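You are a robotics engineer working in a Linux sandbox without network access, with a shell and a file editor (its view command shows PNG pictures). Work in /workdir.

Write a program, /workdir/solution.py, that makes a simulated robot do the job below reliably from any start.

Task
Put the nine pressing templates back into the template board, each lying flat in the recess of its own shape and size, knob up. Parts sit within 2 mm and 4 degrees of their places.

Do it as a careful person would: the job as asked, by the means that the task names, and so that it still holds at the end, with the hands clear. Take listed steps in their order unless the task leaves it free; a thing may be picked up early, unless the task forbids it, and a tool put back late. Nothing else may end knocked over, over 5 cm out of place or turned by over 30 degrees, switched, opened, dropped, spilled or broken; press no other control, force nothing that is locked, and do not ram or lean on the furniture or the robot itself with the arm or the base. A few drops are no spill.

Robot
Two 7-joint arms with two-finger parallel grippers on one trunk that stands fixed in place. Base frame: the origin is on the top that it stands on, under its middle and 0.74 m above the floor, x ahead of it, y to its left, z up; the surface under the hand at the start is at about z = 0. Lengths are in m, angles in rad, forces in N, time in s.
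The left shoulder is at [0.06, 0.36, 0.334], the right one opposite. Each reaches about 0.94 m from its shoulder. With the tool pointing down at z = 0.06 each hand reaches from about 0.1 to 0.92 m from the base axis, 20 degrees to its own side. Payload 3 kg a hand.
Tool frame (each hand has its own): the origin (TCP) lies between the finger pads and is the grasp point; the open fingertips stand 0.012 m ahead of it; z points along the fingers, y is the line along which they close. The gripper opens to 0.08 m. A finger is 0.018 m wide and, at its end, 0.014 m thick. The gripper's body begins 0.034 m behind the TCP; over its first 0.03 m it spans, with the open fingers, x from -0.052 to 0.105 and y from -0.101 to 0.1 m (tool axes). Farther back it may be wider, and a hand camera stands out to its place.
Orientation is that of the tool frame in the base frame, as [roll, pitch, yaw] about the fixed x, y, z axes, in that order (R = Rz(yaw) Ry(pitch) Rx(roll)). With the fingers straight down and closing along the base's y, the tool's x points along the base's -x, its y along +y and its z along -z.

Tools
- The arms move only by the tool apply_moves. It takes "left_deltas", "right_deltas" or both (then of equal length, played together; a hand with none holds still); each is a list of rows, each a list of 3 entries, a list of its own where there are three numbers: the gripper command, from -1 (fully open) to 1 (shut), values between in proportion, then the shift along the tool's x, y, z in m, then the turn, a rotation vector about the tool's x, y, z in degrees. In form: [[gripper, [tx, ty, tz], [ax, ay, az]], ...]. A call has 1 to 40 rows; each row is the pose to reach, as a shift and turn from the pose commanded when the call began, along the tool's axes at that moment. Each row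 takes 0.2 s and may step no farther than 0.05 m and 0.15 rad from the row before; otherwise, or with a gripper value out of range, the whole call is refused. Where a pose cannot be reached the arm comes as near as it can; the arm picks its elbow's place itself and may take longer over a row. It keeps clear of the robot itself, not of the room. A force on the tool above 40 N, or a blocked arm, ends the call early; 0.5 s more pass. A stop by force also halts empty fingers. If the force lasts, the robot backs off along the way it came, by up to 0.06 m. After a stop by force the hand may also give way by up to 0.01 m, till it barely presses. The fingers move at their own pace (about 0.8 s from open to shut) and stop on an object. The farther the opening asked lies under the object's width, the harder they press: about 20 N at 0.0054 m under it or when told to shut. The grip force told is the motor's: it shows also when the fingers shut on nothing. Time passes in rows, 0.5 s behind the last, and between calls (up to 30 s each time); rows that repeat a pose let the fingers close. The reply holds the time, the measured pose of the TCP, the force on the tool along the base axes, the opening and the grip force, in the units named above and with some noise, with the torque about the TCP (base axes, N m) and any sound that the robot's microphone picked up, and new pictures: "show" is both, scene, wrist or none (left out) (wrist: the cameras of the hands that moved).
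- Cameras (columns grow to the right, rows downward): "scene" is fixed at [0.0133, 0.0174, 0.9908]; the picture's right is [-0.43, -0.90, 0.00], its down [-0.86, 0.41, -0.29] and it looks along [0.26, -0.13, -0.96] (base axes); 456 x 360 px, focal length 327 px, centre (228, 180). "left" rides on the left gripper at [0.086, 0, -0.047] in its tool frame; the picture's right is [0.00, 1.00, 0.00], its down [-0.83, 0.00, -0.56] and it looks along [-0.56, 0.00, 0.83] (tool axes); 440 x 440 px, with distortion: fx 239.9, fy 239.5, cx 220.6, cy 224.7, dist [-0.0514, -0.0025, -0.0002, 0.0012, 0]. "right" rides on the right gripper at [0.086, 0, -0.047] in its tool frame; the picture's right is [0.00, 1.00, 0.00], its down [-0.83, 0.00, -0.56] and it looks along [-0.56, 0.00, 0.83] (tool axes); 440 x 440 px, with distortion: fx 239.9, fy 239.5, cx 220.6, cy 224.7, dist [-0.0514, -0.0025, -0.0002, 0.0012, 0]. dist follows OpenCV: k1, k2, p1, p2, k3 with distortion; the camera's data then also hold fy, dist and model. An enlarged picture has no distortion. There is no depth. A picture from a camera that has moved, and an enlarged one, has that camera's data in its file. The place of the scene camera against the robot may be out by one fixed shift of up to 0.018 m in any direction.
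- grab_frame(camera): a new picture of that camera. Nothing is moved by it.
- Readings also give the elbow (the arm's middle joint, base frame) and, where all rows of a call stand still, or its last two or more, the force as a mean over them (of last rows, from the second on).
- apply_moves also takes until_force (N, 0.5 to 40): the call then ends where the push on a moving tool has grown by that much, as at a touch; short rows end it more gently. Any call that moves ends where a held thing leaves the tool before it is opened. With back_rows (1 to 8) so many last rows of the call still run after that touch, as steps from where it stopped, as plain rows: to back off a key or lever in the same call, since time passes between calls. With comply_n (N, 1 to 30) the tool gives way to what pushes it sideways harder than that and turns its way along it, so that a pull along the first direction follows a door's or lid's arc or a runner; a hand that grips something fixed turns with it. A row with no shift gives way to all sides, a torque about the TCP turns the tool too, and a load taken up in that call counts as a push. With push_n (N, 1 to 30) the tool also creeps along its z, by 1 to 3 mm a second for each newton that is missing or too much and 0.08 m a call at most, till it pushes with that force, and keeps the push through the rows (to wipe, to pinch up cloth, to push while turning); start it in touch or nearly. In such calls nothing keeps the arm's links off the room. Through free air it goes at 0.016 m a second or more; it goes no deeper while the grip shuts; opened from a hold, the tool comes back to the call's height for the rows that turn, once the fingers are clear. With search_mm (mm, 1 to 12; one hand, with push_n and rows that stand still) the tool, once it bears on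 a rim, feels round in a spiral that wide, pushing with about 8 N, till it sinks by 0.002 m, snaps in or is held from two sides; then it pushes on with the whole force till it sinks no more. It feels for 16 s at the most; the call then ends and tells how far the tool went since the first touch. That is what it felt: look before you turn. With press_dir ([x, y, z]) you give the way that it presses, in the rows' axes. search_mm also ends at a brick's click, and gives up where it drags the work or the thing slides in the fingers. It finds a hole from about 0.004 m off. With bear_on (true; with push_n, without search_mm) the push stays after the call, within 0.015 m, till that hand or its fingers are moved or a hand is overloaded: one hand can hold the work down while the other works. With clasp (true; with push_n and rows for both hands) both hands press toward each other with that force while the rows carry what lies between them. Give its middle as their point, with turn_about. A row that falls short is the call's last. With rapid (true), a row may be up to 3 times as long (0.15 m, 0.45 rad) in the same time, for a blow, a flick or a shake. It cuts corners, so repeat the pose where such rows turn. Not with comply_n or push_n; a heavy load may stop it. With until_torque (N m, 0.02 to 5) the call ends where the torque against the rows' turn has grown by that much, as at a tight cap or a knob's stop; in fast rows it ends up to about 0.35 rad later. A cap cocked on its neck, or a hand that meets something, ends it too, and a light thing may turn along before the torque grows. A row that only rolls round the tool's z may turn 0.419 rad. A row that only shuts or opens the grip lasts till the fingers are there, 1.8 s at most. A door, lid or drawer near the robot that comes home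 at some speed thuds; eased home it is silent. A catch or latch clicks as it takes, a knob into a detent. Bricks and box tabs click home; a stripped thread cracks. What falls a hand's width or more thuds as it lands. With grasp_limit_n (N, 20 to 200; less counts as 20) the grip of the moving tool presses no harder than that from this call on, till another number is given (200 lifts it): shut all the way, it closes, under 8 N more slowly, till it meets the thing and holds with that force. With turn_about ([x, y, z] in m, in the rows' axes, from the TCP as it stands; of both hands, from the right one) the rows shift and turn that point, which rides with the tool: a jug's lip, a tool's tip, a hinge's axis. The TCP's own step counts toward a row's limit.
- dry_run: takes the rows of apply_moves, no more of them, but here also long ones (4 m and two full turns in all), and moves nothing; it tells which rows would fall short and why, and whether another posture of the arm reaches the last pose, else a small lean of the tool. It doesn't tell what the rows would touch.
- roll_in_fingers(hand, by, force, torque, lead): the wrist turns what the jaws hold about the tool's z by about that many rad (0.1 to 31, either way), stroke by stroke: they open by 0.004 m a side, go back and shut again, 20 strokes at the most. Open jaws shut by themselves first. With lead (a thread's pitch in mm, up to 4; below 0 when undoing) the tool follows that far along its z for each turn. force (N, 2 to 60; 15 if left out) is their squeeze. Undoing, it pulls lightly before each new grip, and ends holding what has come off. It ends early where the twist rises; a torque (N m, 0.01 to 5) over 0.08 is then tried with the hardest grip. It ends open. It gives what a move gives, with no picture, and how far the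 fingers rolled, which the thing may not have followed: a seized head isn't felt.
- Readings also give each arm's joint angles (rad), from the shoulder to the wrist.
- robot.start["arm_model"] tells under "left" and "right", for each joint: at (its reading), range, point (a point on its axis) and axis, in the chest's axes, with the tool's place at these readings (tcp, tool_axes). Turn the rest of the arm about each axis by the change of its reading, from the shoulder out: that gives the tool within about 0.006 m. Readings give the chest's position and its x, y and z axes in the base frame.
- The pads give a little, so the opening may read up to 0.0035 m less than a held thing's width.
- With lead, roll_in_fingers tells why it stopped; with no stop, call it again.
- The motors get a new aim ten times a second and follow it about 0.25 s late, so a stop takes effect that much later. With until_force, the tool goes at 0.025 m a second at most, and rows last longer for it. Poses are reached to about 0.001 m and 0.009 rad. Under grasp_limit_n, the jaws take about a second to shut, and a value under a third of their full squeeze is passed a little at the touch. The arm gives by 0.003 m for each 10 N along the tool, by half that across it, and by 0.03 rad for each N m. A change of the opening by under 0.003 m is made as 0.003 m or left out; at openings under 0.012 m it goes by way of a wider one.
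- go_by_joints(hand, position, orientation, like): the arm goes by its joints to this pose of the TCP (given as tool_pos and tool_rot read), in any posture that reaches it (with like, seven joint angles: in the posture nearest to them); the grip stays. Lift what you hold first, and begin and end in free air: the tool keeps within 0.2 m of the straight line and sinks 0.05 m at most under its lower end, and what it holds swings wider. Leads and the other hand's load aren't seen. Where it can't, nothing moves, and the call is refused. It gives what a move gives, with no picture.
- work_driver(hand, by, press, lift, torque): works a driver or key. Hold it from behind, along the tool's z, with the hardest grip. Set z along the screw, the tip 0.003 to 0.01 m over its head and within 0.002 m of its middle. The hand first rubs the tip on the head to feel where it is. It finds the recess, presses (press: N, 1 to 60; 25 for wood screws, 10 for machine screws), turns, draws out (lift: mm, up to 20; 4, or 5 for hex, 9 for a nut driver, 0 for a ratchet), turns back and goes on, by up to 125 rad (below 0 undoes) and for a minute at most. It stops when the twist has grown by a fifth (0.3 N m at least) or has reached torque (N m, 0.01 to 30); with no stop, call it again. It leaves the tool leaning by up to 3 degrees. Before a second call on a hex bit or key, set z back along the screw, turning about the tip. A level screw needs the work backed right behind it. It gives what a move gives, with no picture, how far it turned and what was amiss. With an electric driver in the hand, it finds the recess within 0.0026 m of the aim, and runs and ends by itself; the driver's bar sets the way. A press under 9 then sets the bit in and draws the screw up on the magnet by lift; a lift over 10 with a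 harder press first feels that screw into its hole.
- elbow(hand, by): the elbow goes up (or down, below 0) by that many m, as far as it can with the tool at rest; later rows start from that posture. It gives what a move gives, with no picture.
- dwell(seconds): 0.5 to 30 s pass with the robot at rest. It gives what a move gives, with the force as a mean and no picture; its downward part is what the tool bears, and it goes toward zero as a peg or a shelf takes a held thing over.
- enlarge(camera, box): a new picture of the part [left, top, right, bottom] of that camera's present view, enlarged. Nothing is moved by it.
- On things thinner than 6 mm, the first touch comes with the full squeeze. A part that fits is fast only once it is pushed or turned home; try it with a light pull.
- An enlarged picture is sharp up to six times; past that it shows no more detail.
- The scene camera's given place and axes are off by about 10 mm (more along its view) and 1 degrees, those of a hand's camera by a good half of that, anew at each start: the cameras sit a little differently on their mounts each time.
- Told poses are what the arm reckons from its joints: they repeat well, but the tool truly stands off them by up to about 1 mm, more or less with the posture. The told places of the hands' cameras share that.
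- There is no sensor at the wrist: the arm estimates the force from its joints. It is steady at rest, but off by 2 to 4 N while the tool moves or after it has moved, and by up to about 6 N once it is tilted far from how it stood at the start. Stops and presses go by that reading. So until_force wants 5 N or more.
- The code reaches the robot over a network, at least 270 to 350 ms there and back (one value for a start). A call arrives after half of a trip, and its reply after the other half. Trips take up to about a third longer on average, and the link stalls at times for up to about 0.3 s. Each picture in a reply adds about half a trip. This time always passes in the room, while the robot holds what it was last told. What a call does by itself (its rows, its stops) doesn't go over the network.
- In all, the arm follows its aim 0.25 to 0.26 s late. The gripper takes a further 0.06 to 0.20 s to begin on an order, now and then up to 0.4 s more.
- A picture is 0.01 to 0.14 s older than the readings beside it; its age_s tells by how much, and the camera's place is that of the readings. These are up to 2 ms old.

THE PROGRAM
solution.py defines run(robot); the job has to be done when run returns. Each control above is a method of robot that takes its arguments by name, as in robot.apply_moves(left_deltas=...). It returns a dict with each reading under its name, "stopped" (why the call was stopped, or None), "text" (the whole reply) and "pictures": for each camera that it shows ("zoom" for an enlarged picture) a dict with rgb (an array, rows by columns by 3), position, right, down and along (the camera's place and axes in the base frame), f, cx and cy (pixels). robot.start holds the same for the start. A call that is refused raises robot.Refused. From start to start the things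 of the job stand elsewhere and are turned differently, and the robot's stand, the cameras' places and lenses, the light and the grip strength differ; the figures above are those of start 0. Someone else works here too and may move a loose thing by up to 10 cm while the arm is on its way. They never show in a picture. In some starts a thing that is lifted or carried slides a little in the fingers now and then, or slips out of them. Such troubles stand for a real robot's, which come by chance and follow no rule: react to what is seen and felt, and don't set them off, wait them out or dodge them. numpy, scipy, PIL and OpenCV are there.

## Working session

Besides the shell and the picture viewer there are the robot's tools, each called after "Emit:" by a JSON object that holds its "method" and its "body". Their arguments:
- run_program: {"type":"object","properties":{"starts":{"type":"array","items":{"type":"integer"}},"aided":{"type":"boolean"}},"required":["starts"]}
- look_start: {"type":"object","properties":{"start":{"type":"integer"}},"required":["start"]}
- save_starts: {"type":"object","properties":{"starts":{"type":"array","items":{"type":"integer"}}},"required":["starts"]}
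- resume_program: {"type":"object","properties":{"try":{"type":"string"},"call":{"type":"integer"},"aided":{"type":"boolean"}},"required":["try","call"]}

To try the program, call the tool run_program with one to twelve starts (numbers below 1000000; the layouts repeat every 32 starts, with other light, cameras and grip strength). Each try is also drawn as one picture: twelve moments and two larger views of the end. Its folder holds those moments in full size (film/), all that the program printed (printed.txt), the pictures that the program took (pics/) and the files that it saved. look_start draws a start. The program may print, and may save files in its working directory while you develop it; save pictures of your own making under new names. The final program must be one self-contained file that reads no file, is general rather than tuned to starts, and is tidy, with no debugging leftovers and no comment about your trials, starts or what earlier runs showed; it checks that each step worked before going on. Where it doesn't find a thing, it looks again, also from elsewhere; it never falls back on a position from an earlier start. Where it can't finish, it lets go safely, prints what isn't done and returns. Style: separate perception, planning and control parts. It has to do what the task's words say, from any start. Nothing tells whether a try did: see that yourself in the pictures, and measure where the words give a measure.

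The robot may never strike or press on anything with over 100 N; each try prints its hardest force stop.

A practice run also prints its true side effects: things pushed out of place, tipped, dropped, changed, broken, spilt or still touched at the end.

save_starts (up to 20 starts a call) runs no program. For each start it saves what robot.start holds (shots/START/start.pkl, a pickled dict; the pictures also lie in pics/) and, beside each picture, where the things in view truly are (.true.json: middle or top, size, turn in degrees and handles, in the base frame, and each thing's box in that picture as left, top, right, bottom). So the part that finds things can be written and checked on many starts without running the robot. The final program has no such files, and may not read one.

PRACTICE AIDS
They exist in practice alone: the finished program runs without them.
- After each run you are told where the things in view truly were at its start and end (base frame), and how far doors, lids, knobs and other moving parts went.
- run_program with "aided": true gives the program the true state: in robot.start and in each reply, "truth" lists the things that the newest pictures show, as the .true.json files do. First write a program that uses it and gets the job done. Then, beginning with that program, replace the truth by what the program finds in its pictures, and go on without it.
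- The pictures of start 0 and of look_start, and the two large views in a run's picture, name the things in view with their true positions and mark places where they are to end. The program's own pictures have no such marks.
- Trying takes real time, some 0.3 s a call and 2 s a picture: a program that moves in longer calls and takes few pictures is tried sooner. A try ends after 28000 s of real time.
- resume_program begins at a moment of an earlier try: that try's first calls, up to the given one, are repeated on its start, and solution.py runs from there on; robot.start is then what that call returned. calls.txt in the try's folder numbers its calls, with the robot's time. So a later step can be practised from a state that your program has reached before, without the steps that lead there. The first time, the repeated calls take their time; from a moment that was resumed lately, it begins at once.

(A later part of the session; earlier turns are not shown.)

```bash
cd /workdir && cat parts/20_perception.py
```

```text
# ---------------------------------------------------------------------------
# Perception: pictures and colours
# ---------------------------------------------------------------------------

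TINT_AXES = np.array([[1, -1, 0], [1, 1, -2], [1, 1, 1]]).T / np.array([2 ** 0.5, 6 ** 0.5, 3])


def tints(rgb):
    """Two log-colour components, which shade leaves alone, and the log-lightness."""
    return np.log(rgb + 8.0) @ TINT_AXES


def find_grey(rgb_pictures):
    """The tint that grey things have in a camera."""
    colours = np.concatenate([tints(rgb[::3, ::3].reshape(-1, 3)) for rgb in rgb_pictures])
    colours = colours[(colours[:, 2] > 4.2) & (colours[:, 2] < 5.4), :2]
    grey = np.array([0.015, 0.045])
    for radius in (0.15, 0.10, 0.06, 0.04):
        near = colours[np.linalg.norm(colours - grey, axis=1) < radius]
        if len(near) > 20:
            grey = np.median(near, 0)
    return np.r_[grey, 0.0]


def ramp(values, low, high):
    return np.clip((values - low) / (high - low), 0.0, 1.0)


def disc(radius):
    return cv2.getStructuringElement(cv2.MORPH_ELLIPSE, (2 * radius + 1,) * 2)


def hue_likeness(colours, tint, spread):
    """How far colours share a tint's hue and have at least a good part of its strength."""
    strength = np.linalg.norm(tint)
    along = colours[..., :2] @ tint / strength
    across = colours[..., :2] @ np.array([-tint[1], tint[0]]) / strength
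    width = spread * (0.3 + np.abs(along))
    return np.exp(-0.5 * (across / width) ** 2) * ramp(along / strength, 0.35, 0.7)


def black_likeness(colours, lightness):
    """How far colours are neutral and no lighter than the given log-lightness."""
    neutral = 1 - ramp(np.linalg.norm(colours[..., :2], axis=-1), 0.10, 0.22)
    return neutral * (1 - ramp(colours[..., 2] - lightness, 0.12, 0.40))


@dataclass
class Grid:
    """A patch of the table as an array: rows run along x, columns along y."""
    corner: np.ndarray
    cell: float
    shape: tuple

    @classmethod
    def around(cls, centre, reach, cell):
        reach = np.broadcast_to(reach, 2)
        shape = tuple(int(2 * half / cell) + 1 for half in reach)
        return cls(np.asarray(centre[:2]) - reach, cell, shape)

    def points(self):
        return np.moveaxis(np.indices(self.shape), 0, -1) * self.cell + self.corner

    def place(self, index):
        return self.corner + np.asarray(index) * self.cell

    def index(self, points):
        return (np.asarray(points)[..., :2] - self.corner) / self.cell


class View:
    """A picture without distortion, its camera's pose, and what the hand hides in it."""

    def __init__(self, picture, tool=None, opening=None):
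        self.rgb = cv2.GaussianBlur(np.asarray(picture["rgb"], np.float32), (0, 0), 0.6)
        axes = np.c_[picture["right"], picture["down"], picture["along"]]
        self.told_pose = make_pose(Rotation.from_matrix(axes).as_matrix(), picture["position"])
        self.pose = self.told_pose
        self.focal = float(picture["f"])
        self.centre = np.array([picture["cx"], picture["cy"]]) - 0.5
        self.size = np.array(self.rgb.shape[1::-1])
        self.grey = np.zeros(3)
        self.hidden = np.zeros(self.rgb.shape[:2], np.uint8)
        self.tool, self.opening = tool, opening

    @property
    def position(self):
        return self.pose[:3, 3]

    def local(self, points):
        return (np.asarray(points, float) - self.position) @ self.pose[:3, :3]

    def project(self, points):
        local = self.local(points)
        return local[..., :2] / np.maximum(local[..., 2:], 1e-3) * self.focal + self.centre

    def rays(self, pixels):
        flat = (pixels - self.centre) / self.focal
        return np.concatenate([flat, np.ones_like(flat[..., :1])], -1) @ self.pose[:3, :3].T

    def pixels_per_metre(self, point):
        return self.focal / max(self.local(point)[2], 0.02)

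    def silhouette(self, solids, margin):
        """Mask of convex solids, grown by a margin in metres."""
        mask = np.zeros_like(self.hidden)
        for points in solids:
            if self.local(points)[:, 2].min() < 0.003:
                continue
            hull = cv2.convexHull(np.round(self.project(points)).astype(np.int32))
            cv2.fillConvexPoly(mask, hull, 1)
            width = 2 * margin * self.pixels_per_metre(points.mean(0))
            cv2.polylines(mask, [hull], True, 1, int(np.clip(width, 1, 200)))
        return mask

    def shows(self, pixels, covered=None):
        """Which pixels lie in the picture and are not hidden."""
        hidden = self.hidden if covered is None else self.hidden | covered
        inside = ((pixels >= 3) & (pixels < self.size - 4)).all(-1)
        index = np.where(inside[..., None], pixels + 0.5, 0).astype(int)
        return inside & (hidden[index[..., 1], index[..., 0]] == 0)

    def sample(self, pixels):
        """Colours at a two-dimensional array of pixels."""
        return cv2.remap(self.rgb, np.clip(pixels, -9, 9999).astype(np.float32), None,
                         cv2.INTER_LINEAR, borderMode=cv2.BORDER_REPLICATE)

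    def colours(self, rgb):
        return tints(rgb) - self.grey

    def median_colour(self, points, covered=None):
        pixels = self.project(points)
        pixels = pixels[self.shows(pixels, covered)]
        if len(pixels) < 4:
            return None
        return np.median(self.colours(self.sample(pixels[None])[0]), 0)

    def from_above(self, grid, z):
        """The colours of a level plane on a grid, and where the picture shows it."""
        points = np.dstack([grid.points(), np.full(grid.shape, z)])
        pixels = self.project(points)
        return self.colours(self.sample(pixels)), self.shows(pixels)


# ---------------------------------------------------------------------------
# Perception: fitting a shape to its edges
# ---------------------------------------------------------------------------

@dataclass
class Fit:
    pose: np.ndarray
    support: float            # share of the visible outline that has an edge where it should
    count: int                # number of such edge points
    information: np.ndarray   # inverse covariance of a step from the pose


def best_fit(fits):
    return max(filter(None, fits), key=lambda fit: fit.support, default=None)


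class TemplateModel:
    """The outline of a plate, as the border of its colour."""

    def __init__(self, template, sunk=False):
        self.template, self.sunk = template, sunk
        self.points, self.normals = border_samples(template.outline, 0.0015)
        self.shading = np.full(len(self.points), int(template.is_black) - int(sunk))
        self.inner = np.r_[self.points - 0.002 * self.normals, self.points - 0.004 * self.normals]

    def outline(self, view, pose):
        """Points of the outline, their normals, and the inner edge of the side seen there."""
        eye, face = moved(inverse(pose), view.position), self.face_seen(view, pose)
        side_seen = (((eye[:2] - self.points) * self.normals).sum(1) > 0) & (not self.sunk)
        return (at_height(self.points, np.where(side_seen, PLATE_THICKNESS - face, face)),
                self.normals, at_height(self.points, face))

    @staticmethod
    def face_seen(view, pose):
        """The height, in the template's frame, of the face that is turned to the camera."""
        return PLATE_THICKNESS * (moved(inverse(pose), view.position)[2] > 0)

    def covered(self, view, pose):
        return view.silhouette([moved(pose, KNOB_POINTS)], 0.0015)

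    def colour(self, view, pose):
        """The colour inside the outline, if it is this template's."""
        inner = moved(pose, at_height(self.inner, self.face_seen(view, pose)))
        colour = view.median_colour(inner, self.covered(view, pose))
        if colour is None:
            return None
        if self.template.is_black:
            return colour if np.linalg.norm(colour[:2]) < 0.15 else None
        return colour if hue_likeness(colour, self.template.tint, 0.14) > 0.3 else None

    def likeness(self, view, pose):
        colour = self.colour(view, pose)
        if self.template.is_black:
            lightness = 4.2 if colour is None else colour[2]
            return lambda colours: black_likeness(colours, lightness)
        if colour is None:
            return lambda colours: hue_likeness(colours, self.template.tint, 0.12)
        return lambda colours: hue_likeness(colours, colour[:2], 0.06)


class BoardModel:
    """The board's outline and its recesses, as the border of the wood. An empty recess shows as
    felt, a filled one as a dark line round its template."""

    def __init__(self, filled=(), loose=()):
        """`loose` holds (template, pose) of those that may hide a part of the board."""
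        self.filled = list(filled)
        self.loose = [moved(pose, points) for template, pose in loose
                      for points in (template.plate_corners(), KNOB_POINTS)]
        self.rim, self.rim_normals = border_samples(BOARD_OUTLINE, 0.005)
        walls, normals = zip(*(border_samples(template.outline + template.seat[:2, 3], 0.0025)
                               for template in TEMPLATES))
        self.walls, self.wall_normals = np.concatenate(walls), np.concatenate(normals)
        self.dark = np.repeat([other in self.filled for other in TEMPLATES], list(map(len, walls)))
        self.shading = np.r_[np.zeros(len(self.rim)), -1 * self.dark]

    def outline(self, view, pose):
        eye = moved(inverse(pose), view.position)
        side_seen = ((eye[:2] - self.rim) * self.rim_normals).sum(1) > 0
        slope = ((eye[:2] - self.walls) * self.wall_normals).sum(1) / eye[2]
        innermost = np.argmin(RECESS_WALL[:, 0] + slope[:, None] * RECESS_WALL[:, 1], 1)
        level = RECESS_WALL[np.where(self.dark, 0, innermost)]
        walls = at_height(self.walls + level[:, :1] * self.wall_normals, -level[:, 1])
        points = np.r_[at_height(self.rim, side_seen * -BOARD_HEIGHT), walls]
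        return points, np.r_[self.rim_normals, -self.wall_normals], points

    def covered(self, view, pose):
        knobs = [moved(pose @ template.seat, KNOB_POINTS) for template in self.filled]
        return view.silhouette(knobs + self.loose, 0.002)

    def likeness(self, view, pose):
        return lambda colours: hue_likeness(colours, WOOD_TINT, 0.13)


def find_edges(view, outer, inner, normals, reach, likeness, shading):
    """Along each normal, the offset in pixels at which a colour ends (nan where it doesn't).
    A side face of any colour may lie between the `inner` pixels and the `outer` ones.
    Where `shading` is -1 it ends as the picture gets darker; where 1, also as it gets lighter."""
    offsets = np.arange(-reach - 3.0, reach + 3.01, 0.5)
    along = normals[:, None, ::-1] * (1, -1)

    def profile(pixels):
        lines = pixels[:, None] + offsets[:, None] * normals[:, None]
        rgb = sum(view.sample(lines + k * along) for k in (-1.2, 0.0, 1.2)) / 3
        return rgb, likeness(view.colours(rgb)), rgb[:, 7:-3] - rgb[:, 3:-7]

    (rgb, outside, outer_step), (_, inside, inner_step) = profile(outer), profile(inner)
    outer_change, inner_change = np.linalg.norm((outer_step, inner_step), axis=-1)
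    change = outer_change + inner_change
    border = inside[:, :-10] - outside[:, 10:]
    shaded = inside[:, :-10] * (shading[:, None] * (outer_step * rgb[:, :-10] ** 2).sum(-1) > 0)
    border = np.where(shading[:, None] < 0, shaded, np.maximum(border, shaded))
    peak = (change[:, 1:-1] >= change[:, :-2]) & (change[:, 1:-1] >= change[:, 2:])
    usable = peak & (border[:, 1:-1] > 0.3) & (change[:, 1:-1] > 9.0)
    strength = np.log1p(outer_change / 3) + 0.7 * np.log1p(inner_change / 3)
    nearness = 1 - 0.3 * (offsets[6:-6] / max(reach, 1.0)) ** 2
    score = usable * (np.sqrt(np.abs(border)) * strength)[:, 1:-1] * nearness
    best = score.argmax(1) + 1
    rows = np.arange(len(best))
    before, top, after = (change[rows, best + k] for k in (-1, 0, 1))
    fine = np.clip(0.5 * (after - before) / np.maximum(2 * top - before - after, 1e-6), -1, 1)
    return np.where(score.max(1) > 0, offsets[best + 5] + 0.5 * fine, np.nan)


def measure_outline(model, view, pose, reach):
    """Visible outline points of a model, their picture normals and the edges found for them."""
    points, normals, inner = model.outline(view, pose)
    pixels, inner = view.project(moved(pose, points)), view.project(moved(pose, inner))
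    covered = model.covered(view, pose)
    shown = view.shows(pixels, covered) & view.shows(inner, covered)
    if not shown.any():
        return np.zeros((0, 3)), np.zeros((0, 2)), np.zeros((0, 2))
    points, normals, pixels = points[shown], at_height(normals[shown], 0.0), pixels[shown]
    outward = view.project(moved(pose, points + 1e-4 * normals)) - pixels
    along = view.project(moved(pose, points + 1e-4 * np.cross(normals, (0, 0, 1)))) - pixels
    across = along[:, ::-1] * (1, -1) / np.linalg.norm(along, axis=1, keepdims=True)
    across *= np.sign((across * outward).sum(1, keepdims=True))
    scale = np.median([view.pixels_per_metre(p) for p in moved(pose, points[::8])])
    offsets = find_edges(view, pixels, inner[shown], across, round(np.clip(reach * scale, 2, 60)),
                         model.likeness(view, pose), model.shading[shown])
    return points, across, pixels + offsets[:, None] * across


def edge_errors(view, pose, points, across, edges):
    """Distances in pixels from outline points to their edges, and their change with the pose."""
    local = view.local(moved(pose, points))
    errors = ((edges - view.project(moved(pose, points))) * across).sum(1)
    pull = np.c_[across, -(across * local[:, :2]).sum(1) / local[:, 2]] * view.focal / local[:, 2:]
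    pull = pull @ view.pose[:3, :3].T @ pose[:3, :3]
    return errors, np.c_[pull, np.cross(points, pull)]


EDGE_NOISE = 1.5   # pixels; generous, since neighbouring edge points err together


def stiffness_of(leeway, frame):
    """The inverse covariance of a step whose parts in another frame have the given spreads."""
    turn, shift = frame[:3, :3], frame[:3, 3]
    into_frame = np.block([[turn, np.cross(shift, turn.T).T], [np.zeros((3, 3)), turn]])
    return into_frame.T @ np.diag(1 / np.square(leeway)) @ into_frame


def fit_pose(model, views, guess, leeway, reaches, frame=np.eye(4)):
    """Fit a model to its edges. `leeway` is how far each part of the guess may be off: shift and
    turn in axes in which the model has the pose `frame`. `reaches` tells how far to search for
    the edges in successive rounds."""
    stiffness = stiffness_of(leeway, frame)
    pose, information, hits, total = guess, stiffness, 0, 0
    for reach in reaches:
        outlines = [measure_outline(model, view, pose, reach) for view in views]
        total = sum(len(points) for points, _, _ in outlines)
        for _ in range(5):
            information, hits = stiffness.copy(), 0
            pull = -stiffness @ to_step(inverse(guess) @ pose)
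            for view, (points, across, edges) in zip(views, outlines):
                found = ~np.isnan(edges[:, 0])
                errors, slopes = edge_errors(view, pose, points[found], across[found], edges[found])
                scale = view.pixels_per_metre(pose[:3, 3])
                tolerated = max(0.8, 0.3 * reach * scale)
                weights = (1 + (errors / tolerated) ** 2) ** -2 / EDGE_NOISE ** 2
                information += slopes.T @ (slopes * weights[:, None])
                pull += slopes.T @ (errors * weights)
                hits += int((np.abs(errors) < max(1.0, 0.0005 * scale)).sum())
            pose = pose @ from_step(np.linalg.solve(information, pull))
    return Fit(pose, hits / max(total, 1), hits, information)


FLAT = np.array([0.03, 0.03, 0.001, 0.002, 0.002, 0.5])
LYING = np.array([0.03, 0.03, 0.003, 0.02, 0.02, 0.5])
NUDGED = np.array([0.01, 0.01, 0.0009, 0.003, 0.003, 0.05])
FREE = np.array([0.03, 0.03, 0.03, 0.3, 0.3, 0.5])
WIDE_SEARCH = (0.008, 0.005, 0.003, 0.0015, 0.0008, 0.0008)
CLOSE_SEARCH = (0.003, 0.0015, 0.0008, 0.0008)


# ---------------------------------------------------------------------------
# Perception: finding the board and the templates
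# ---------------------------------------------------------------------------

def turned_patterns(paint, radius, cell, count):
    """A pattern drawn at `count` yaws. `paint(canvas, to_pixels)` draws it."""
    half = int(radius / cell) + 1
    for yaw in np.arange(count) * 2 * np.pi / count:
        def to_pixels(polygon, turn=rot_z(yaw)[:2, :2]):
            return np.round((polygon @ turn.T / cell + half)[:, ::-1] * 16).astype(np.int32)
        canvas = np.zeros((2 * half + 1, 2 * half + 1), np.float32)
        paint(canvas, to_pixels)
        yield yaw, canvas / np.abs(canvas).sum()


def best_matches(evidence, patterns):
    """For each cell the best score among the patterns centred there, and that pattern's yaw."""
    scores = np.full(evidence.shape, -1.0, np.float32)
    yaws = np.zeros(evidence.shape)
    for yaw, pattern in patterns:
        score = cv2.filter2D(evidence.astype(np.float32), -1, pattern,
                             borderType=cv2.BORDER_CONSTANT)
        yaws[score > scores] = yaw
        scores = np.maximum(scores, score)
    return scores, yaws


def paint_board(canvas, to_pixels):
    cv2.fillConvexPoly(canvas, to_pixels(BOARD_OUTLINE * 1.13), -1.0, shift=4)
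    cv2.fillConvexPoly(canvas, to_pixels(BOARD_OUTLINE), 1.0, shift=4)
    for template in TEMPLATES:
        recess = template.outline + template.seat[:2, 3]
        cv2.fillConvexPoly(canvas, to_pixels(recess), -2.0, shift=4)


def search_board(model, view, grid):
    """Find the board anywhere on a grid; all six parts of its pose are fitted."""
    colours, shown = view.from_above(grid, BOARD_HEIGHT)
    evidence = (2 * hue_likeness(colours, WOOD_TINT, 0.15) - 1) * shown
    scores, yaws = best_matches(evidence, turned_patterns(paint_board, 0.205, grid.cell, 90))
    index = np.unravel_index(scores.argmax(), scores.shape)
    guess = flat_pose(*grid.place(index), BOARD_HEIGHT, yaws[index])
    fit = fit_pose(model, [view], guess, (0.03, 0.03, 0.02, 0.03, 0.03, 0.2),
                   (0.012,) + WIDE_SEARCH)
    return fit if scores[index] > 0.1 and fit.support > 0.45 and fit.count > 60 else None


def plate_evidence(template, colours, cell, contrast=0.65):
    """How much each cell of a view from above looks like this template's plate. A black
    one has to be darker than its ground by about `contrast`, in log-lightness."""
    if not template.is_black:
        return hue_likeness(colours, template.tint, 0.12)
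    size = int(0.05 / cell) | 1
    lightness = cv2.GaussianBlur(colours[..., 2].astype(np.float32), (0, 0), 1.0)
    ground = ndimage.grey_opening(ndimage.grey_closing(lightness, size), size // 2)
    return black_likeness(colours, ground - contrast)


def has_knob(model, view, pose):
    """Whether a pale knob is seen on a plate of the template's colour."""
    plate = model.colour(view, pose)
    top, neck = (view.median_colour(moved(pose, at_height(circle(0.003), z)))
                 for z in (KNOB_TOP, KNOB_TOP - KNOB_RADIUS))
    if plate is None or top is None or neck is None or np.linalg.norm(top[:2]) > 0.2:
        return False
    if model.template.is_black:
        return top[2] > plate[2] + 0.45 and neck[2] > plate[2] + 0.15
    return top[2] > plate[2] - 0.15


def nearest_views(views, point, count):
    """The views that show a point and its surroundings largest."""
    around = point + at_height(circle(0.03, 6), 0.0)
    showing = [view for view in views if view.shows(view.project(around)).sum() >= 4]
    showing.sort(key=lambda view: np.linalg.norm(view.position - point) / view.focal)
    return showing[:count]


def is_template(model, views, fit):
    """Whether a fit has the outline, the colour and the knob of its template."""
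    return (fit.support > 0.55 and fit.count > 25
            and any(has_knob(model, view, fit.pose) for view in views))


def search_template(template, views, grid, z):
    """Fits of a template lying about flat at about height z anywhere on a grid."""
    likeness, shown = 0.0, 0
    for view in views:
        colours, in_view = view.from_above(grid, z + PLATE_THICKNESS)
        likeness = likeness + plate_evidence(template, colours, grid.cell) * in_view
        shown = shown + in_view
    likeness, shown = likeness / np.maximum(shown, 1), shown > 0
    size = int(0.04 / grid.cell)
    density = cv2.blur(likeness, (size, size))
    peaks = np.argwhere((density > 0.15) & (density == ndimage.maximum_filter(density, size)))

    def paint(canvas, to_pixels):
        outline = to_pixels(template.outline)
        cv2.polylines(canvas, [outline], True, -1.0, size // 2, shift=4)
        cv2.fillConvexPoly(canvas, outline, 1.5, shift=4)
        cv2.fillConvexPoly(canvas, to_pixels(circle(0.01)), 0.0, shift=4)

    patterns = list(turned_patterns(paint, 0.054, grid.cell, 60))
    evidence, half, guesses = (2 * likeness - 1) * shown, int(0.07 / grid.cell), []
    for peak in sorted(peaks, key=lambda peak: -density[tuple(peak)])[:30]:
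        low = np.maximum(peak - half, 0)
        patch = evidence[low[0]:peak[0] + half + 1, low[1]:peak[1] + half + 1]
        for first in range(0, len(patterns), 10):
            scores, yaws = best_matches(patch, patterns[first:first + 10])
            index = np.unravel_index(scores.argmax(), scores.shape)
            guesses.append((scores[index], flat_pose(*grid.place(low + index), z, yaws[index])))

    model, fits, tried = TemplateModel(template), [], []
    for score, guess in sorted(guesses, key=lambda option: -option[0]):
        near = nearest_views(views, guess[:3, 3], 2)
        if (score > 0.3 and len(tried) < 12
                and any(model.colour(view, guess) is not None for view in near)
                and not any(is_near(guess, other, 0.006, 0.25) for other in tried)):
            tried.append(guess)
            fit = fit_pose(model, near, guess, LYING, WIDE_SEARCH[1:])
            if is_template(model, near, fit):
                fits.append(fit)
    return fits


def without_felt(template, view, board, recesses):
    """For the black template, a view in which the recesses of some templates count as hidden,
    since it doesn't stand out against their felt."""
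    if template.is_black:
        floors = [moved(board @ other.seat, other.plate_corners()) for other in recesses]
        view = copy.copy(view)
        view.hidden = view.hidden | view.silhouette(floors, 0.001)
    return view


def refit_template(template, views, guess, board):
    """The pose of a loose template near a guess: flat on the table or the board, unless it is
    seen not to be."""
    model = TemplateModel(template)
    plain = [without_felt(template, view, board, set(TEMPLATES) - {template}) for view in views]
    free = fit_pose(model, plain, guess, FREE, WIDE_SEARCH)
    place, levels, bias = free.pose[:3, 3], (0.0,), 0.1
    if over_board(board, place):
        levels, bias = (BOARD_HEIGHT, BOARD_HEIGHT - RECESS_DEPTH), 0.03
    sight = place - views[0].position
    guesses = [flat_pose(*(place + sight * (z - place[2]) / sight[2]), yaw_of(free.pose))
               for z in levels] + [levelled(guess, z) for z in levels]
    flat = best_fit(fit_pose(model, plain, start, FLAT, CLOSE_SEARCH) for start in guesses)
    fit = flat if flat.support > free.support - bias else free
    return fit if is_template(model, views, fit) else None


# How far a held template may be off, in the tool's axes: the pads keep it centred and square.
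STEADY_GRIP = np.array([0.0008, 0.0007, 0.0012, 0.01, 0.015, 0.03])
SLIPPED_GRIP = np.array([0.003, 0.001, 0.004, 0.025, 0.2, 0.4])


def fit_grip(template, view, grip):
    """The fit of a held template whose pose in the tool frame was last `grip`."""
    model, guess = TemplateModel(template), view.tool @ grip
    steady = fit_pose(model, [view], guess, STEADY_GRIP, CLOSE_SEARCH, grip)
    if steady.support > 0.95:
        return steady
    slips = [(0, 0, drop, 0, pitch, turn) for drop, pitch, turn in
             ((0, 0, 0), (0.004, 0, 0), (0, -0.2, 0), (0, 0.2, 0), (0, 0, -0.3), (0, 0, 0.3))]
    slipped = max((fit_pose(model, [view], view.tool @ from_step(slip) @ grip, SLIPPED_GRIP,
                            WIDE_SEARCH, grip) for slip in np.array(slips)),
                  key=lambda fit: fit.count * fit.support)
    return slipped if slipped.support > steady.support + 0.08 else steady


SEAT_PLAY = np.array([0.001, 0.001, 0.0007, 0.005, 0.005, 0.02])
SEAT_LEEWAY = np.array([0.003, 0.003, 0.003, 0.06, 0.06, 0.1])


def fit_seated(template, views, board):
    """The fit of a template that lies in its recess, if it is seen there."""
    seat, model = board @ template.seat, TemplateModel(template, sunk=True)
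    fit = fit_pose(model, views, seat, SEAT_PLAY, CLOSE_SEARCH[1:])
    return fit if is_template(model, views, fit) and is_near(fit.pose, seat, 0.002, 0.04) else None


def is_seated(template, view, board):
    """Whether a close picture shows a template lying level in its recess."""
    fit = fit_seated(template, [view], board)
    if fit is None or fit.support < (0.6 if template.is_black else 0.8):
        return False
    free = fit_pose(TemplateModel(template, sunk=True), [view], fit.pose, SEAT_LEEWAY,
                    CLOSE_SEARCH[1:])
    heights = moved(inverse(board) @ free.pose, at_height(template.outline, 0.0))[:, 2]
    if template.is_black:   # its edges stand out little against the gap and the felt
        return np.ptp(heights) < 0.0028 or fit.support > 0.9
    return np.ptp(heights) < 0.0018
```

```bash
cd /workdir && cat parts/50_control.py; grep -n "cuff" runs/027_start215/notes.txt | head -60; grep -rl search_mm dev parts* runs/*/calls.txt 2>/dev/null | head
```

```text
# ---------------------------------------------------------------------------
# Control
# ---------------------------------------------------------------------------

TOUCH_FORCE = 8.0


class Setback(Exception):
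    """A step didn't work out."""


class Balk(Setback):
    """The robot can't make a move from the posture chosen."""


class Bump(Setback):
    """An arm has met something on its way."""


class Impasse(Setback):
    """Trying again at once wouldn't help."""


class Arms:
    """The robot's moves and its latest readings."""

    def __init__(self, robot):
        self.robot, self.readings = robot, robot.start
        self.grips = dict.fromkeys(HANDS, -1.0)
        self.spreads = dict.fromkeys(HANDS, FULL_OPENING)   # how wide the fingers last opened

    def call(self, name, **arguments):
        """Returns why the call was stopped, if it was."""
        try:
            self.readings = getattr(self.robot, name)(**arguments)
        except self.robot.Refused as refusal:
            raise Balk(f"{name} was refused: {refusal}") from None
        return self.readings["stopped"]

    def tool(self, hand):
        rotation = Rotation.from_euler("xyz", self.readings[hand + "_tool_rot"]).as_matrix()
        return make_pose(rotation, self.readings[hand + "_tool_pos"])

    def joints(self, hand):
        return np.array(self.readings[hand + "_joint angles"], float)

    def opening(self, hand):
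        return float(self.readings[hand + "_gripper_width"])

    def holds(self, hand):
        """Whether shut fingers have something between them."""
        return self.opening(hand) > PLATE_THICKNESS / 4

    def row(self, hand, step):
        return [self.grips[hand], step[:3].tolist(), np.degrees(step[3:]).tolist()]

    def rows(self, hand, targets, pace):
        rows, start = [], np.zeros(6)
        for target in targets:
            end = to_step(inverse(self.tool(hand)) @ target)
            shift, turn = np.linalg.norm((end - start).reshape(2, 3), axis=1)
            count = int(np.clip(np.ceil(max(shift / pace, turn / 0.1)), 1, 38 // len(targets)))
            rows += [self.row(hand, step) for step in np.linspace(start, end, count + 1)[1:]]
            start = end
        return rows

    def can_reach(self, hand, targets):
        rows = [self.row(hand, to_step(inverse(self.tool(hand)) @ target)) for target in targets]
        try:
            return "every row is in reach" in self.robot.dry_run(**{hand + "_deltas": rows})["text"]
        except self.robot.Refused:
            return False

    def move(self, hand, *targets, pace=0.015, **options):
        """Straight moves, by `pace` metres a row. Returns why they were stopped, if they were."""
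        rows = self.rows(hand, targets, pace)
        return self.call("apply_moves", **{hand + "_deltas": rows + rows[-1:]}, show="none",
                         **options)

    def move_exactly(self, hand, target, tolerance):
        """A straight move through free air, with corrections of what is left over."""
        for _ in range(4):
            stopped = self.move(hand, target)
            if stopped:
                raise Setback(f"the move was stopped: {stopped}")
            if is_near(self.tool(hand), target, tolerance, 15 * tolerance):
                return
        if not is_near(self.tool(hand), target, tolerance + 0.0015, 0.025):
            raise Balk("the hand didn't get to its place")

    def swing(self, hand, joints):
        """A move in joint space."""
        pose = tool_pose(hand, joints)
        stopped = self.call("go_by_joints", hand=hand, position=pose[:3, 3].tolist(),
                            orientation=Rotation.from_matrix(pose[:3, :3]).as_euler("xyz").tolist(),
                            like=joints.tolist())
        if stopped:
            raise (Bump if "force" in stopped else Setback)(f"the move was stopped: {stopped}")

    def command_fingers(self, hand, grip):
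        if grip != self.grips[hand]:
            self.grips[hand] = grip
            self.call("apply_moves", **{hand + "_deltas": [self.row(hand, np.zeros(6))]},
                      show="none")

    def open(self, hand, spread=None):
        """Open the fingers, as wide as last time unless told otherwise."""
        self.spreads[hand] = spread or self.spreads[hand]
        self.command_fingers(hand, 1 - 2 * self.spreads[hand] / FULL_OPENING)

    def shut(self, hand):
        self.command_fingers(hand, 1.0)

    def rest(self):
        """Stand still until a picture, which lags a little, agrees with the readings."""
        self.call("dwell", seconds=0.6)


class Cameras:
    """The robot's pictures, as views with what is known of each camera applied."""

    def __init__(self, arms):
        self.arms = arms
        self.mounts = {}
        self.whole_pictures = {camera: [] for camera in HANDS}
        self.greys = {camera: np.zeros(3) for camera in HANDS}

    def scene(self):
        view = View(self.arms.robot.grab_frame(camera="scene")["pictures"]["scene"])
        view.grey = find_grey([view.rgb])
        return view

    def shoot(self, hand, centre=None, radius=None):
        """A hand camera's whole picture, or the part that shows a ball about a point."""
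        self.arms.rest()
        box = self.box(hand, centre, radius)
        picture = self.arms.robot.enlarge(camera=hand, box=box)["pictures"]["zoom"]
        view = View(picture, self.arms.tool(hand), self.arms.opening(hand))
        if centre is None and hand not in self.mounts:
            self.whole_pictures[hand].append(view.rgb)
            self.greys[hand] = find_grey(self.whole_pictures[hand])
        return self.adjusted(hand, view)

    def box(self, hand, centre, radius):
        lens = self.arms.robot.start["pictures"][hand]
        size = np.array(lens["rgb"].shape[1::-1])
        if centre is None:
            return [0, 0, *size.tolist()]
        camera = self.arms.tool(hand) @ HAND_CAMERA @ self.mounts.get(hand, np.eye(4))
        local = moved(inverse(camera), centre)
        scale = lens["f"] / max(local[2], 0.02)
        half = int(np.clip(radius * scale, size.min() / 12 + 1, size.min() / 2))
        pixel = local[:2] * scale + (lens["cx"], lens["cy"])
        middle = np.clip(pixel, half, size - half).astype(int)
        return np.r_[middle - half, middle + half].tolist()

    def adjusted(self, hand, view):
        view.pose = view.told_pose @ self.mounts.get(hand, np.eye(4))
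        view.grey = self.greys[hand]
        solids = [moved(view.tool, points) for points in gripper_solids(view.opening)]
        view.hidden = view.silhouette(solids, 0.0012 if hand in self.mounts else 0.007)
        return view
9:[109s c69 p21] search cuff [ 474.3 -499.5   -0.7] y-96.6 t0.1 0.74 (18.2s)
32:[219s c118 p29] plan cuff 1.7 right flip 0 lean 0.00 spot None (1.3s)
33:[225s c121 p30] refit_template cuff sup 0.71 n82 [ 475.7 -496.8    0.7] y-96.7 t0.0 TRUE [ 475. -497.   12.] y83.0 t0 (0.1s)
34:[227s c123 p31] search cuff [ 472.7 -496.     4.8] y83.4 t0.8 0.88 (2.3s)
35:[227s c123 p31] refit_template cuff sup 0.87 n100 [ 476.  -496.7    0.5] y83.3 t0.0 TRUE [ 475. -497.   12.] y83.0 t0 (0.0s)
36:[227s c123 p31] ## cuff: it doesn't lie where it was seen before
37:[227s c123 p31] plan cuff 1.7 right flip 0 lean 0.00 spot None (0.8s)
38:[234s c126 p32] refit_template cuff sup 0.83 n96 [ 475.7 -496.7    1.1] y83.3 t0.0 TRUE [ 475. -497.   12.] y83.0 t0 (0.1s)
39:[236s c128 p33] search cuff [ 475.7 -496.6    1.2] y83.2 t0.2 0.88 (2.5s)
40:[236s c128 p33] refit_template cuff sup 0.89 n101 [ 476.1 -496.7    0.5] y83.3 t0.0 TRUE [ 475. -497.   12.] y83.0 t0 (0.0s)
41:[245s c132 p33] ## cuff: the fingers didn't close on it
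42:[249s c134 p33] plan cuff 1.7 right flip 0 lean 0.00 spot None (1.9s)
43:[253s c137 p34] refit_template cuff None (0.2s)
44:[255s c139 p35] search cuff [ 427.1 -480.8    1.8] y82.0 t0.3 1.0 (4.7s)
45:[255s c139 p35] refit_template cuff sup 1.00 n124 [ 427.2 -480.9    1.4] y82.0 t0.0 TRUE [ 427. -482.   12.] y82.0 t0 (0.0s)
46:[255s c139 p35] ## cuff: it doesn't lie where it was seen before
47:[255s c139 p35] plan cuff 1.0 right flip 0 lean 0.00 spot None (1.0s)
48:[263s c142 p36] refit_template cuff sup 1.00 n117 [ 427.5 -481.2    1.3] y82.0 t0.0 TRUE [ 427. -482.   12.] y82.0 t0 (0.1s)
49:[273s c149 p37] fit_grip cuff sup 0.84 n58 change [-0.3 -0.3  0.1] [-0.1  0.2 -0.1] w0.0146 (0.2s)
50:[280s c153 p38] fit_grip cuff sup 0.68 n44 change [-0.6 -1.1  2.1] [-0.1 -0.1 -1. ] w0.0146 (0.1s)
54:[287s c157 p38] ## cuff: it stayed 4.5 mm above its seat
55:[292s c161 p39] fit_grip cuff sup 0.65 n41 change [-0.  -0.3  0.4] [-0.1  0.2  1.4] w0.0146 (0.1s)
60:[302s c168 p40] is_seated cuff False sup 0.50 n58 [ 0.6  0.2 -0.2] [0. 0. 0.] tilt 1.2 TRUE [ 316. -154.   29.] y-90.0 t4 (0.0s)
61:[302s c168 p40] refit_template cuff sup 0.84 n97 [ 318.6 -158.7   24.6] y-89.9 t5.9 TRUE [ 316. -154.   29.] y-90.0 t4 (0.1s)
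62:[305s c170 p41] search cuff [ 319.2 -154.9   22.6] y90.3 t0.5 0.65 (3.6s)
63:[305s c170 p41] refit_template cuff sup 0.76 n87 [ 321.2 -159.9   28.1] y90.3 t1.7 TRUE [ 316. -154.   29.] y-90.0 t4 (0.1s)
64:[305s c170 p41] plan cuff 1.2 right flip 0 lean 0.25 spot None (1.2s)
66:[315s c173 p42] is_seated cuff False sup 0.45 n54 [ 0.6 -0.1  0.1] [0.  0.  0.2] tilt 2.9 TRUE [ 316. -154.   29.] y-90.0 t4 (0.0s)
67:[315s c173 p42] refit_template cuff sup 0.92 n109 [ 313.5 -157.4   23.8] y-87.8 t9.5 TRUE [ 316. -154.   29.] y-90.0 t4 (0.1s)
68:[326s c180 p43] fit_grip cuff sup 0.85 n55 change [-1.7  1.3 -0.3] [-2.8 -1.9  0.1] w0.0146 (0.1s)
69:[329s c183 p44] fit_grip cuff sup 0.85 n56 change [ 0.4  0.1 -0.1] [-0.  -0.2  0. ] w0.0146 (0.1s)
73:[337s c189 p44] ## cuff: it stayed 8.4 mm above its seat
74:[342s c193 p45] fit_grip cuff sup 0.86 n56 change [-0.8  0.1 -0.4] [ 0.2  0.4 -1.1] w0.0146 (0.1s)
79:[355s c202 p46] is_seated cuff False sup 0.21 n26 [-0.5 -0.   0. ] [-0.  0.  0.] tilt 1.0 TRUE [ 317. -156.   28.] y-89.0 t9 (0.0s)
80:[355s c202 p46] refit_template cuff sup 0.62 n74 [ 318.8 -155.6   18.8] y-89.2 t0.0 TRUE [ 317. -156.   28.] y-89.0 t9 (0.1s)
81:[357s c204 p47] search cuff [ 317.6 -157.5   21.7] y-89.0 t0.5 0.88 (5.1s)
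82:[357s c204 p47] refit_template cuff sup 0.83 n108 [ 312.9 -159.2   31.8] y-93.1 t13.3 TRUE [ 317. -156.   28.] y-89.0 t9 (0.1s)
83:[357s c204 p47] plan cuff 1.1 right flip 0 lean 0.25 spot None (1.2s)
84:[366s c207 p48] refit_template cuff None (0.1s)
85:[368s c209 p49] search cuff [ 313.2 -156.2   22.5] y-89.1 t0.1 0.71 (3.7s)
86:[368s c209 p49] refit_template cuff sup 0.77 n98 [ 312.9 -156.7   26.8] y-85.1 t16.1 TRUE [ 317. -156.   28.] y-89.0 t9 (0.1s)
87:[368s c209 p49] ## cuff: it doesn't lie where it was seen before
88:[368s c209 p49] plan cuff 1.4 left flip 0 lean 0.00 spot None (2.4s)
90:[403s c225 p53] refit_template cuff None (0.1s)
91:[405s c227 p54] search cuff [ 318.8 -154.6   16.4] y-89.6 t0.3 0.83 (2.4s)
92:[405s c227 p54] refit_template cuff sup 0.90 n106 [ 319.5 -156.5   18.9] y-89.5 t8.2 TRUE [ 317. -156.   28.] y-89.0 t9 (0.1s)
93:[405s c227 p54] ## cuff: it doesn't lie where it was seen before
94:[405s c227 p54] plan cuff 1.2 right flip 0 lean 0.25 spot None (1.6s)
96:[420s c232 p55] is_seated cuff False sup 0.14 n17 [-0.4  0.2  0. ] [-0.   0.  -0.5] tilt 0.9 TRUE [ 317. -156.   28.] y-89.0 t9 (0.0s)
97:[420s c232 p55] refit_template cuff None (0.1s)
98:[422s c234 p56] search cuff [ 316.9 -156.9   22.4] y-88.8 t0.5 0.9 (3.8s)
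99:[422s c234 p56] refit_template cuff sup 0.90 n105 [ 318.1 -155.3   19.2] y-88.4 t0.0 TRUE [ 317. -156.   28.] y-89.0 t9 (0.1s)
101:[434s c239 p56] ## cuff: the fingers are empty
102:[434s c239 p56] ## cuff: it has left the fingers
175:[771s c432 p86] search cuff [ 319.4 -158.    22.2] y-89.5 t0.8 0.78 (2.2s)
176:[771s c432 p86] clues cuff [[0.319, -0.158, 0.022], [0.574, -0.516, 0.019], [0.13, -0.312, 0.019], [0.466, 0.084, 0.019]] TRUE [ 316. -157.   26.] y-90.0 t0 (2.3s)
177:[777s c435 p87] search cuff [ 316.7 -157.7   18.2] y-89.3 t0.1 0.82 (1.4s)
178:[777s c435 p87] refit_template cuff sup 0.93 n121 [ 316.6 -156.3   17.3] y-89.8 t9.9 TRUE [ 316. -157.   26.] y-90.0 t0 (0.1s)
179:[777s c435 p87] examine cuff at [ 0.32 -0.16  0.02] -> [ 316.6 -156.3   17.3] y-89.8 t9.9 TRUE [ 316. -157.   26.] y-90.0 t0 (7.7s)
180:[777s c435 p87] plan cuff 0.9 right flip 0 lean 0.00 spot None (1.2s)
```

```bash
cd /workdir && cat parts/10_head.py; cat dev/build.sh; cat dev/sum.sh
```

```text
"""Put the nine pressing templates into their recesses in the template board.

Parts of this file:
  shapes      what the templates, the board and the hand look like
  perception  pictures -> poses of board and templates, camera mounts, heights
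  planning    kinematics, clearances, grasps and routes
  control     the robot's calls
  the job     survey, pick, insert, check

Poses are 4 x 4 matrices in the base frame; lengths are in metres.
"""
import copy
import itertools
import math
from collections import namedtuple
from dataclasses import dataclass, replace
from functools import partial, reduce

import cv2
import numpy as np
from scipy import ndimage
from scipy.optimize import least_squares
from scipy.sparse.csgraph import dijkstra
from scipy.spatial.distance import cdist
from scipy.spatial.transform import Rotation

HANDS = ("right", "left")


# ---------------------------------------------------------------------------
# Shapes
# ---------------------------------------------------------------------------

def make_pose(rotation=None, position=(0.0, 0.0, 0.0)):
    pose = np.eye(4)
    if rotation is not None:
        pose[:3, :3] = rotation
    pose[:3, 3] = position
    return pose


def rot_z(angle):
    angle = np.asarray(angle, float)
    c, s, o = np.cos(angle), np.sin(angle), np.zeros_like(angle)
    return np.stack([c, -s, o, s, c, o, o, o, o + 1], -1).reshape(angle.shape + (3, 3))


def rot_y(angle):
    angle = np.asarray(angle, float)
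    c, s, o = np.cos(angle), np.sin(angle), np.zeros_like(angle)
    return np.stack([c, o, s, o, o + 1, o, -s, o, c], -1).reshape(angle.shape + (3, 3))


def turn_toward(direction, goal, short_by=0.0):
    """The rotation that takes a unit vector the shortest way to another, or nearly so."""
    axis = np.cross(direction, goal)
    angle = math.atan2(np.linalg.norm(axis), np.dot(direction, goal)) - short_by
    return Rotation.from_rotvec(angle * axis / max(np.linalg.norm(axis), 1e-9)).as_matrix()


def flat_pose(x, y, z, yaw):
    return make_pose(rot_z(yaw), (x, y, z))


def from_step(step):
    """Pose of a six-vector: shift, then rotation vector."""
    return make_pose(Rotation.from_rotvec(step[3:]).as_matrix(), step[:3])


def to_step(pose):
    return np.r_[pose[:3, 3], Rotation.from_matrix(pose[:3, :3]).as_rotvec()]


def inverse(pose):
    return make_pose(pose[:3, :3].T, -pose[:3, :3].T @ pose[:3, 3])


def moved(pose, points):
    return np.asarray(points, float) @ pose[:3, :3].T + pose[:3, 3]


def raised(pose, height):
    return make_pose(None, (0.0, 0.0, height)) @ pose


def yaw_of(pose):
    return math.atan2(pose[1, 0], pose[0, 0])


def levelled(pose, z):
    return flat_pose(*pose[:2, 3], z, yaw_of(pose))


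def tilt_of(pose):
    return math.acos(np.clip(pose[2, 2], -1.0, 1.0))


def is_near(pose, other, distance, angle):
    step = to_step(inverse(pose) @ other)
    return np.linalg.norm(step[:3]) < distance and np.linalg.norm(step[3:]) < angle


def wrapped(angle):
    return (angle + np.pi) % (2 * np.pi) - np.pi


def at_height(points, z):
    points = np.asarray(points, float)
    return np.c_[points, np.broadcast_to(z, len(points))]


def circle(radius, count=16):
    angles = np.arange(count) * 2 * np.pi / count
    return radius * np.c_[np.cos(angles), np.sin(angles)]


def box_corners(xs, ys, zs):
    return np.array([(x, y, z) for x in xs for y in ys for z in zs], float)


def border_samples(polygon, spacing):
    """Points along an anticlockwise polygon, clear of its corners, and their outward normals."""
    points, normals = [], []
    for start, end in zip(polygon, np.roll(polygon, -1, 0)):
        length = np.linalg.norm(end - start)
        along = (end - start) / length
        steps = np.linspace(0.002, length - 0.002, max(2, int(length / spacing)))
        points.append(start + steps[:, None] * along)
        normals.append(np.tile((along[1], -along[0]), (len(steps), 1)))
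    return np.concatenate(points), np.concatenate(normals)


PLATE_THICKNESS = 0.004
KNOB_TOP = 0.024
KNOB_RADIUS = 0.008
KNOB_HEAD = (0.0, 0.0, 0.019)
BOARD_HEIGHT = 0.019
BOARD_OUTLINE = np.array([(-0.136, -0.115), (0.136, -0.115), (0.136, 0.115), (-0.136, 0.115)])
RECESS_DEPTH = 0.0045
# A recess wall from rim to felt: (distance outside the plate's outline, depth).
RECESS_WALL = np.array([(0.0015, 0.0), (0.00062, 0.0009), (0.00062, 0.0045)])
WOOD_TINT = np.array([0.115, 0.30])


@dataclass(eq=False)
class Template:
    """A plate with a knob. Its frame lies under the knob, on the plate's underside."""
    name: str
    outline: np.ndarray   # anticlockwise, seen from above
    seat: np.ndarray      # its pose in the board's frame, whose origin is the middle of the top
    tint: np.ndarray      # colour against a grey ground; zero for the black one

    @property
    def is_black(self):
        return not self.tint.any()

    def plate_corners(self):
        return np.r_[at_height(self.outline, 0.0), at_height(self.outline, PLATE_THICKNESS)]


def define_template(name, column, row, tint, outline_mm):
    seat = flat_pose(0.088 * column, 0.074 * row, -RECESS_DEPTH, 0.0)
    return Template(name, np.array(outline_mm) / 1000, seat, np.array(tint, float))


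TEMPLATES = [
    define_template("small pocket", -1, 1, (0.10, 0.70),
                    [(-20, 22), (-20, -12.2), (0, -22), (20, -12.2), (20, 22)]),
    define_template("medium pocket", 0, 1, (-0.17, -0.45),
                    [(-23.5, 25.5), (-23.5, -14.1), (0, -25.5), (23.5, -14.1), (23.5, 25.5)]),
    define_template("large pocket", 1, 1, (0.27, 0.02),
                    [(-27, 29), (-27, -16), (0, -29), (27, -16), (27, 29)]),
    define_template("red collar", -1, 0, (0.52, 0.32),
                    [(-33, 19), (-33, 3), (-12, -13), (35, -21), (22, 19)]),
    define_template("round pocket", 0, 0, (-0.42, -0.27),
                    [(-26, 26), (-26, -11), (-22, -21), (-12, -26), (12, -26), (22, -21),
                     (26, -11), (26, 26)]),
    define_template("green collar", 1, 0, (-0.29, 0.18),
                    [(-22, 19), (-35, -21), (12, -13), (33, 3), (33, 19)]),
    define_template("cuff", -1, -1, (0.0, 0.0),
                    [(-36, 16), (-36, -8), (-28, -16), (28, -16), (36, -8), (36, 16)]),
    define_template("placket", 0, -1, (0.33, 0.50),
                    [(-36, 12), (-36, -12), (26, -12), (37, 0), (26, 12)]),
    define_template("flap", 1, -1, (0.15, -0.29),
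                    [(-32, 16), (-32, -5), (0, -18), (32, -5), (32, 16)]),
]
KNOB_POINTS = np.r_[at_height(circle(KNOB_RADIUS), PLATE_THICKNESS),
                    at_height(circle(KNOB_RADIUS), KNOB_TOP)]


def over_board(board, points, margin=0.0):
    local = moved(inverse(board), points)
    return (np.abs(local[..., :2]) < BOARD_OUTLINE.max(0) + margin).all(-1)


FINGERTIP = 0.012
FINGER_WIDTH = 0.018
PALM = 0.034   # how far behind the TCP the gripper's body begins
FULL_OPENING = 0.08
KNOB_OPENING = 0.038
# The hand camera in the tool frame; its axes are the picture's right, its down and its view.
HAND_CAMERA = make_pose(np.array([[0, 1, 0], [-0.828, 0, -0.5607], [-0.5607, 0, 0.828]]).T,
                        (0.0858, 0.0, -0.0476))


def finger_spheres(opening):
    """Spheres (x, y, z, radius) in the tool frame that hold the fingers."""
    return np.array([(0.0, side * (opening / 2 + y), z, radius) for side in (-1, 1)
                     for y, z, radius in ((0.015, -0.02, 0.016), (0.007, 0.002, 0.010))])


def gripper_solids(opening):
    """Convex point sets in the tool frame that hold what the hand camera sees of the hand."""
    solids = [box_corners((-0.03, 0.021), (-0.1, 0.1), (-0.038, -0.036))]
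    for side in (-1, 1):
        inner = opening / 2
        pad = box_corners((-0.009, 0.009), side * (inner + np.array([0.0, 0.014])),
                          (-0.009, FINGERTIP - 0.001))
        root = box_corners((-0.011, 0.011), side * (inner + np.array([0.006, 0.034])), (-0.036,))
        solids += [pad, np.r_[pad[pad[:, 2] < 0], root]]
    return solids
#!/bin/sh
cd /workdir; cat parts/*.py > solution.py
[ "$1" = final ] || cat dev/harness.py >> solution.py
python3 -c "import ast;ast.parse(open('solution.py').read())" && wc -l solution.py
#!/bin/sh
# summary of runs: sh dev/sum.sh 017
cd /workdir
for d in runs/$1_start*; do echo "== $d: $(grep -c 'in its recess' $d/notes.txt) seated, $(tail -1 $d/notes.txt | cut -c1-90)"; grep -E '##|REFUSED|DRY|Traceback|Error|spot \[|None \(|False|posture off' $d/notes.txt | grep -vE 'in its recess|spot None|All templates' | cut -c1-${2:-150}; done
```

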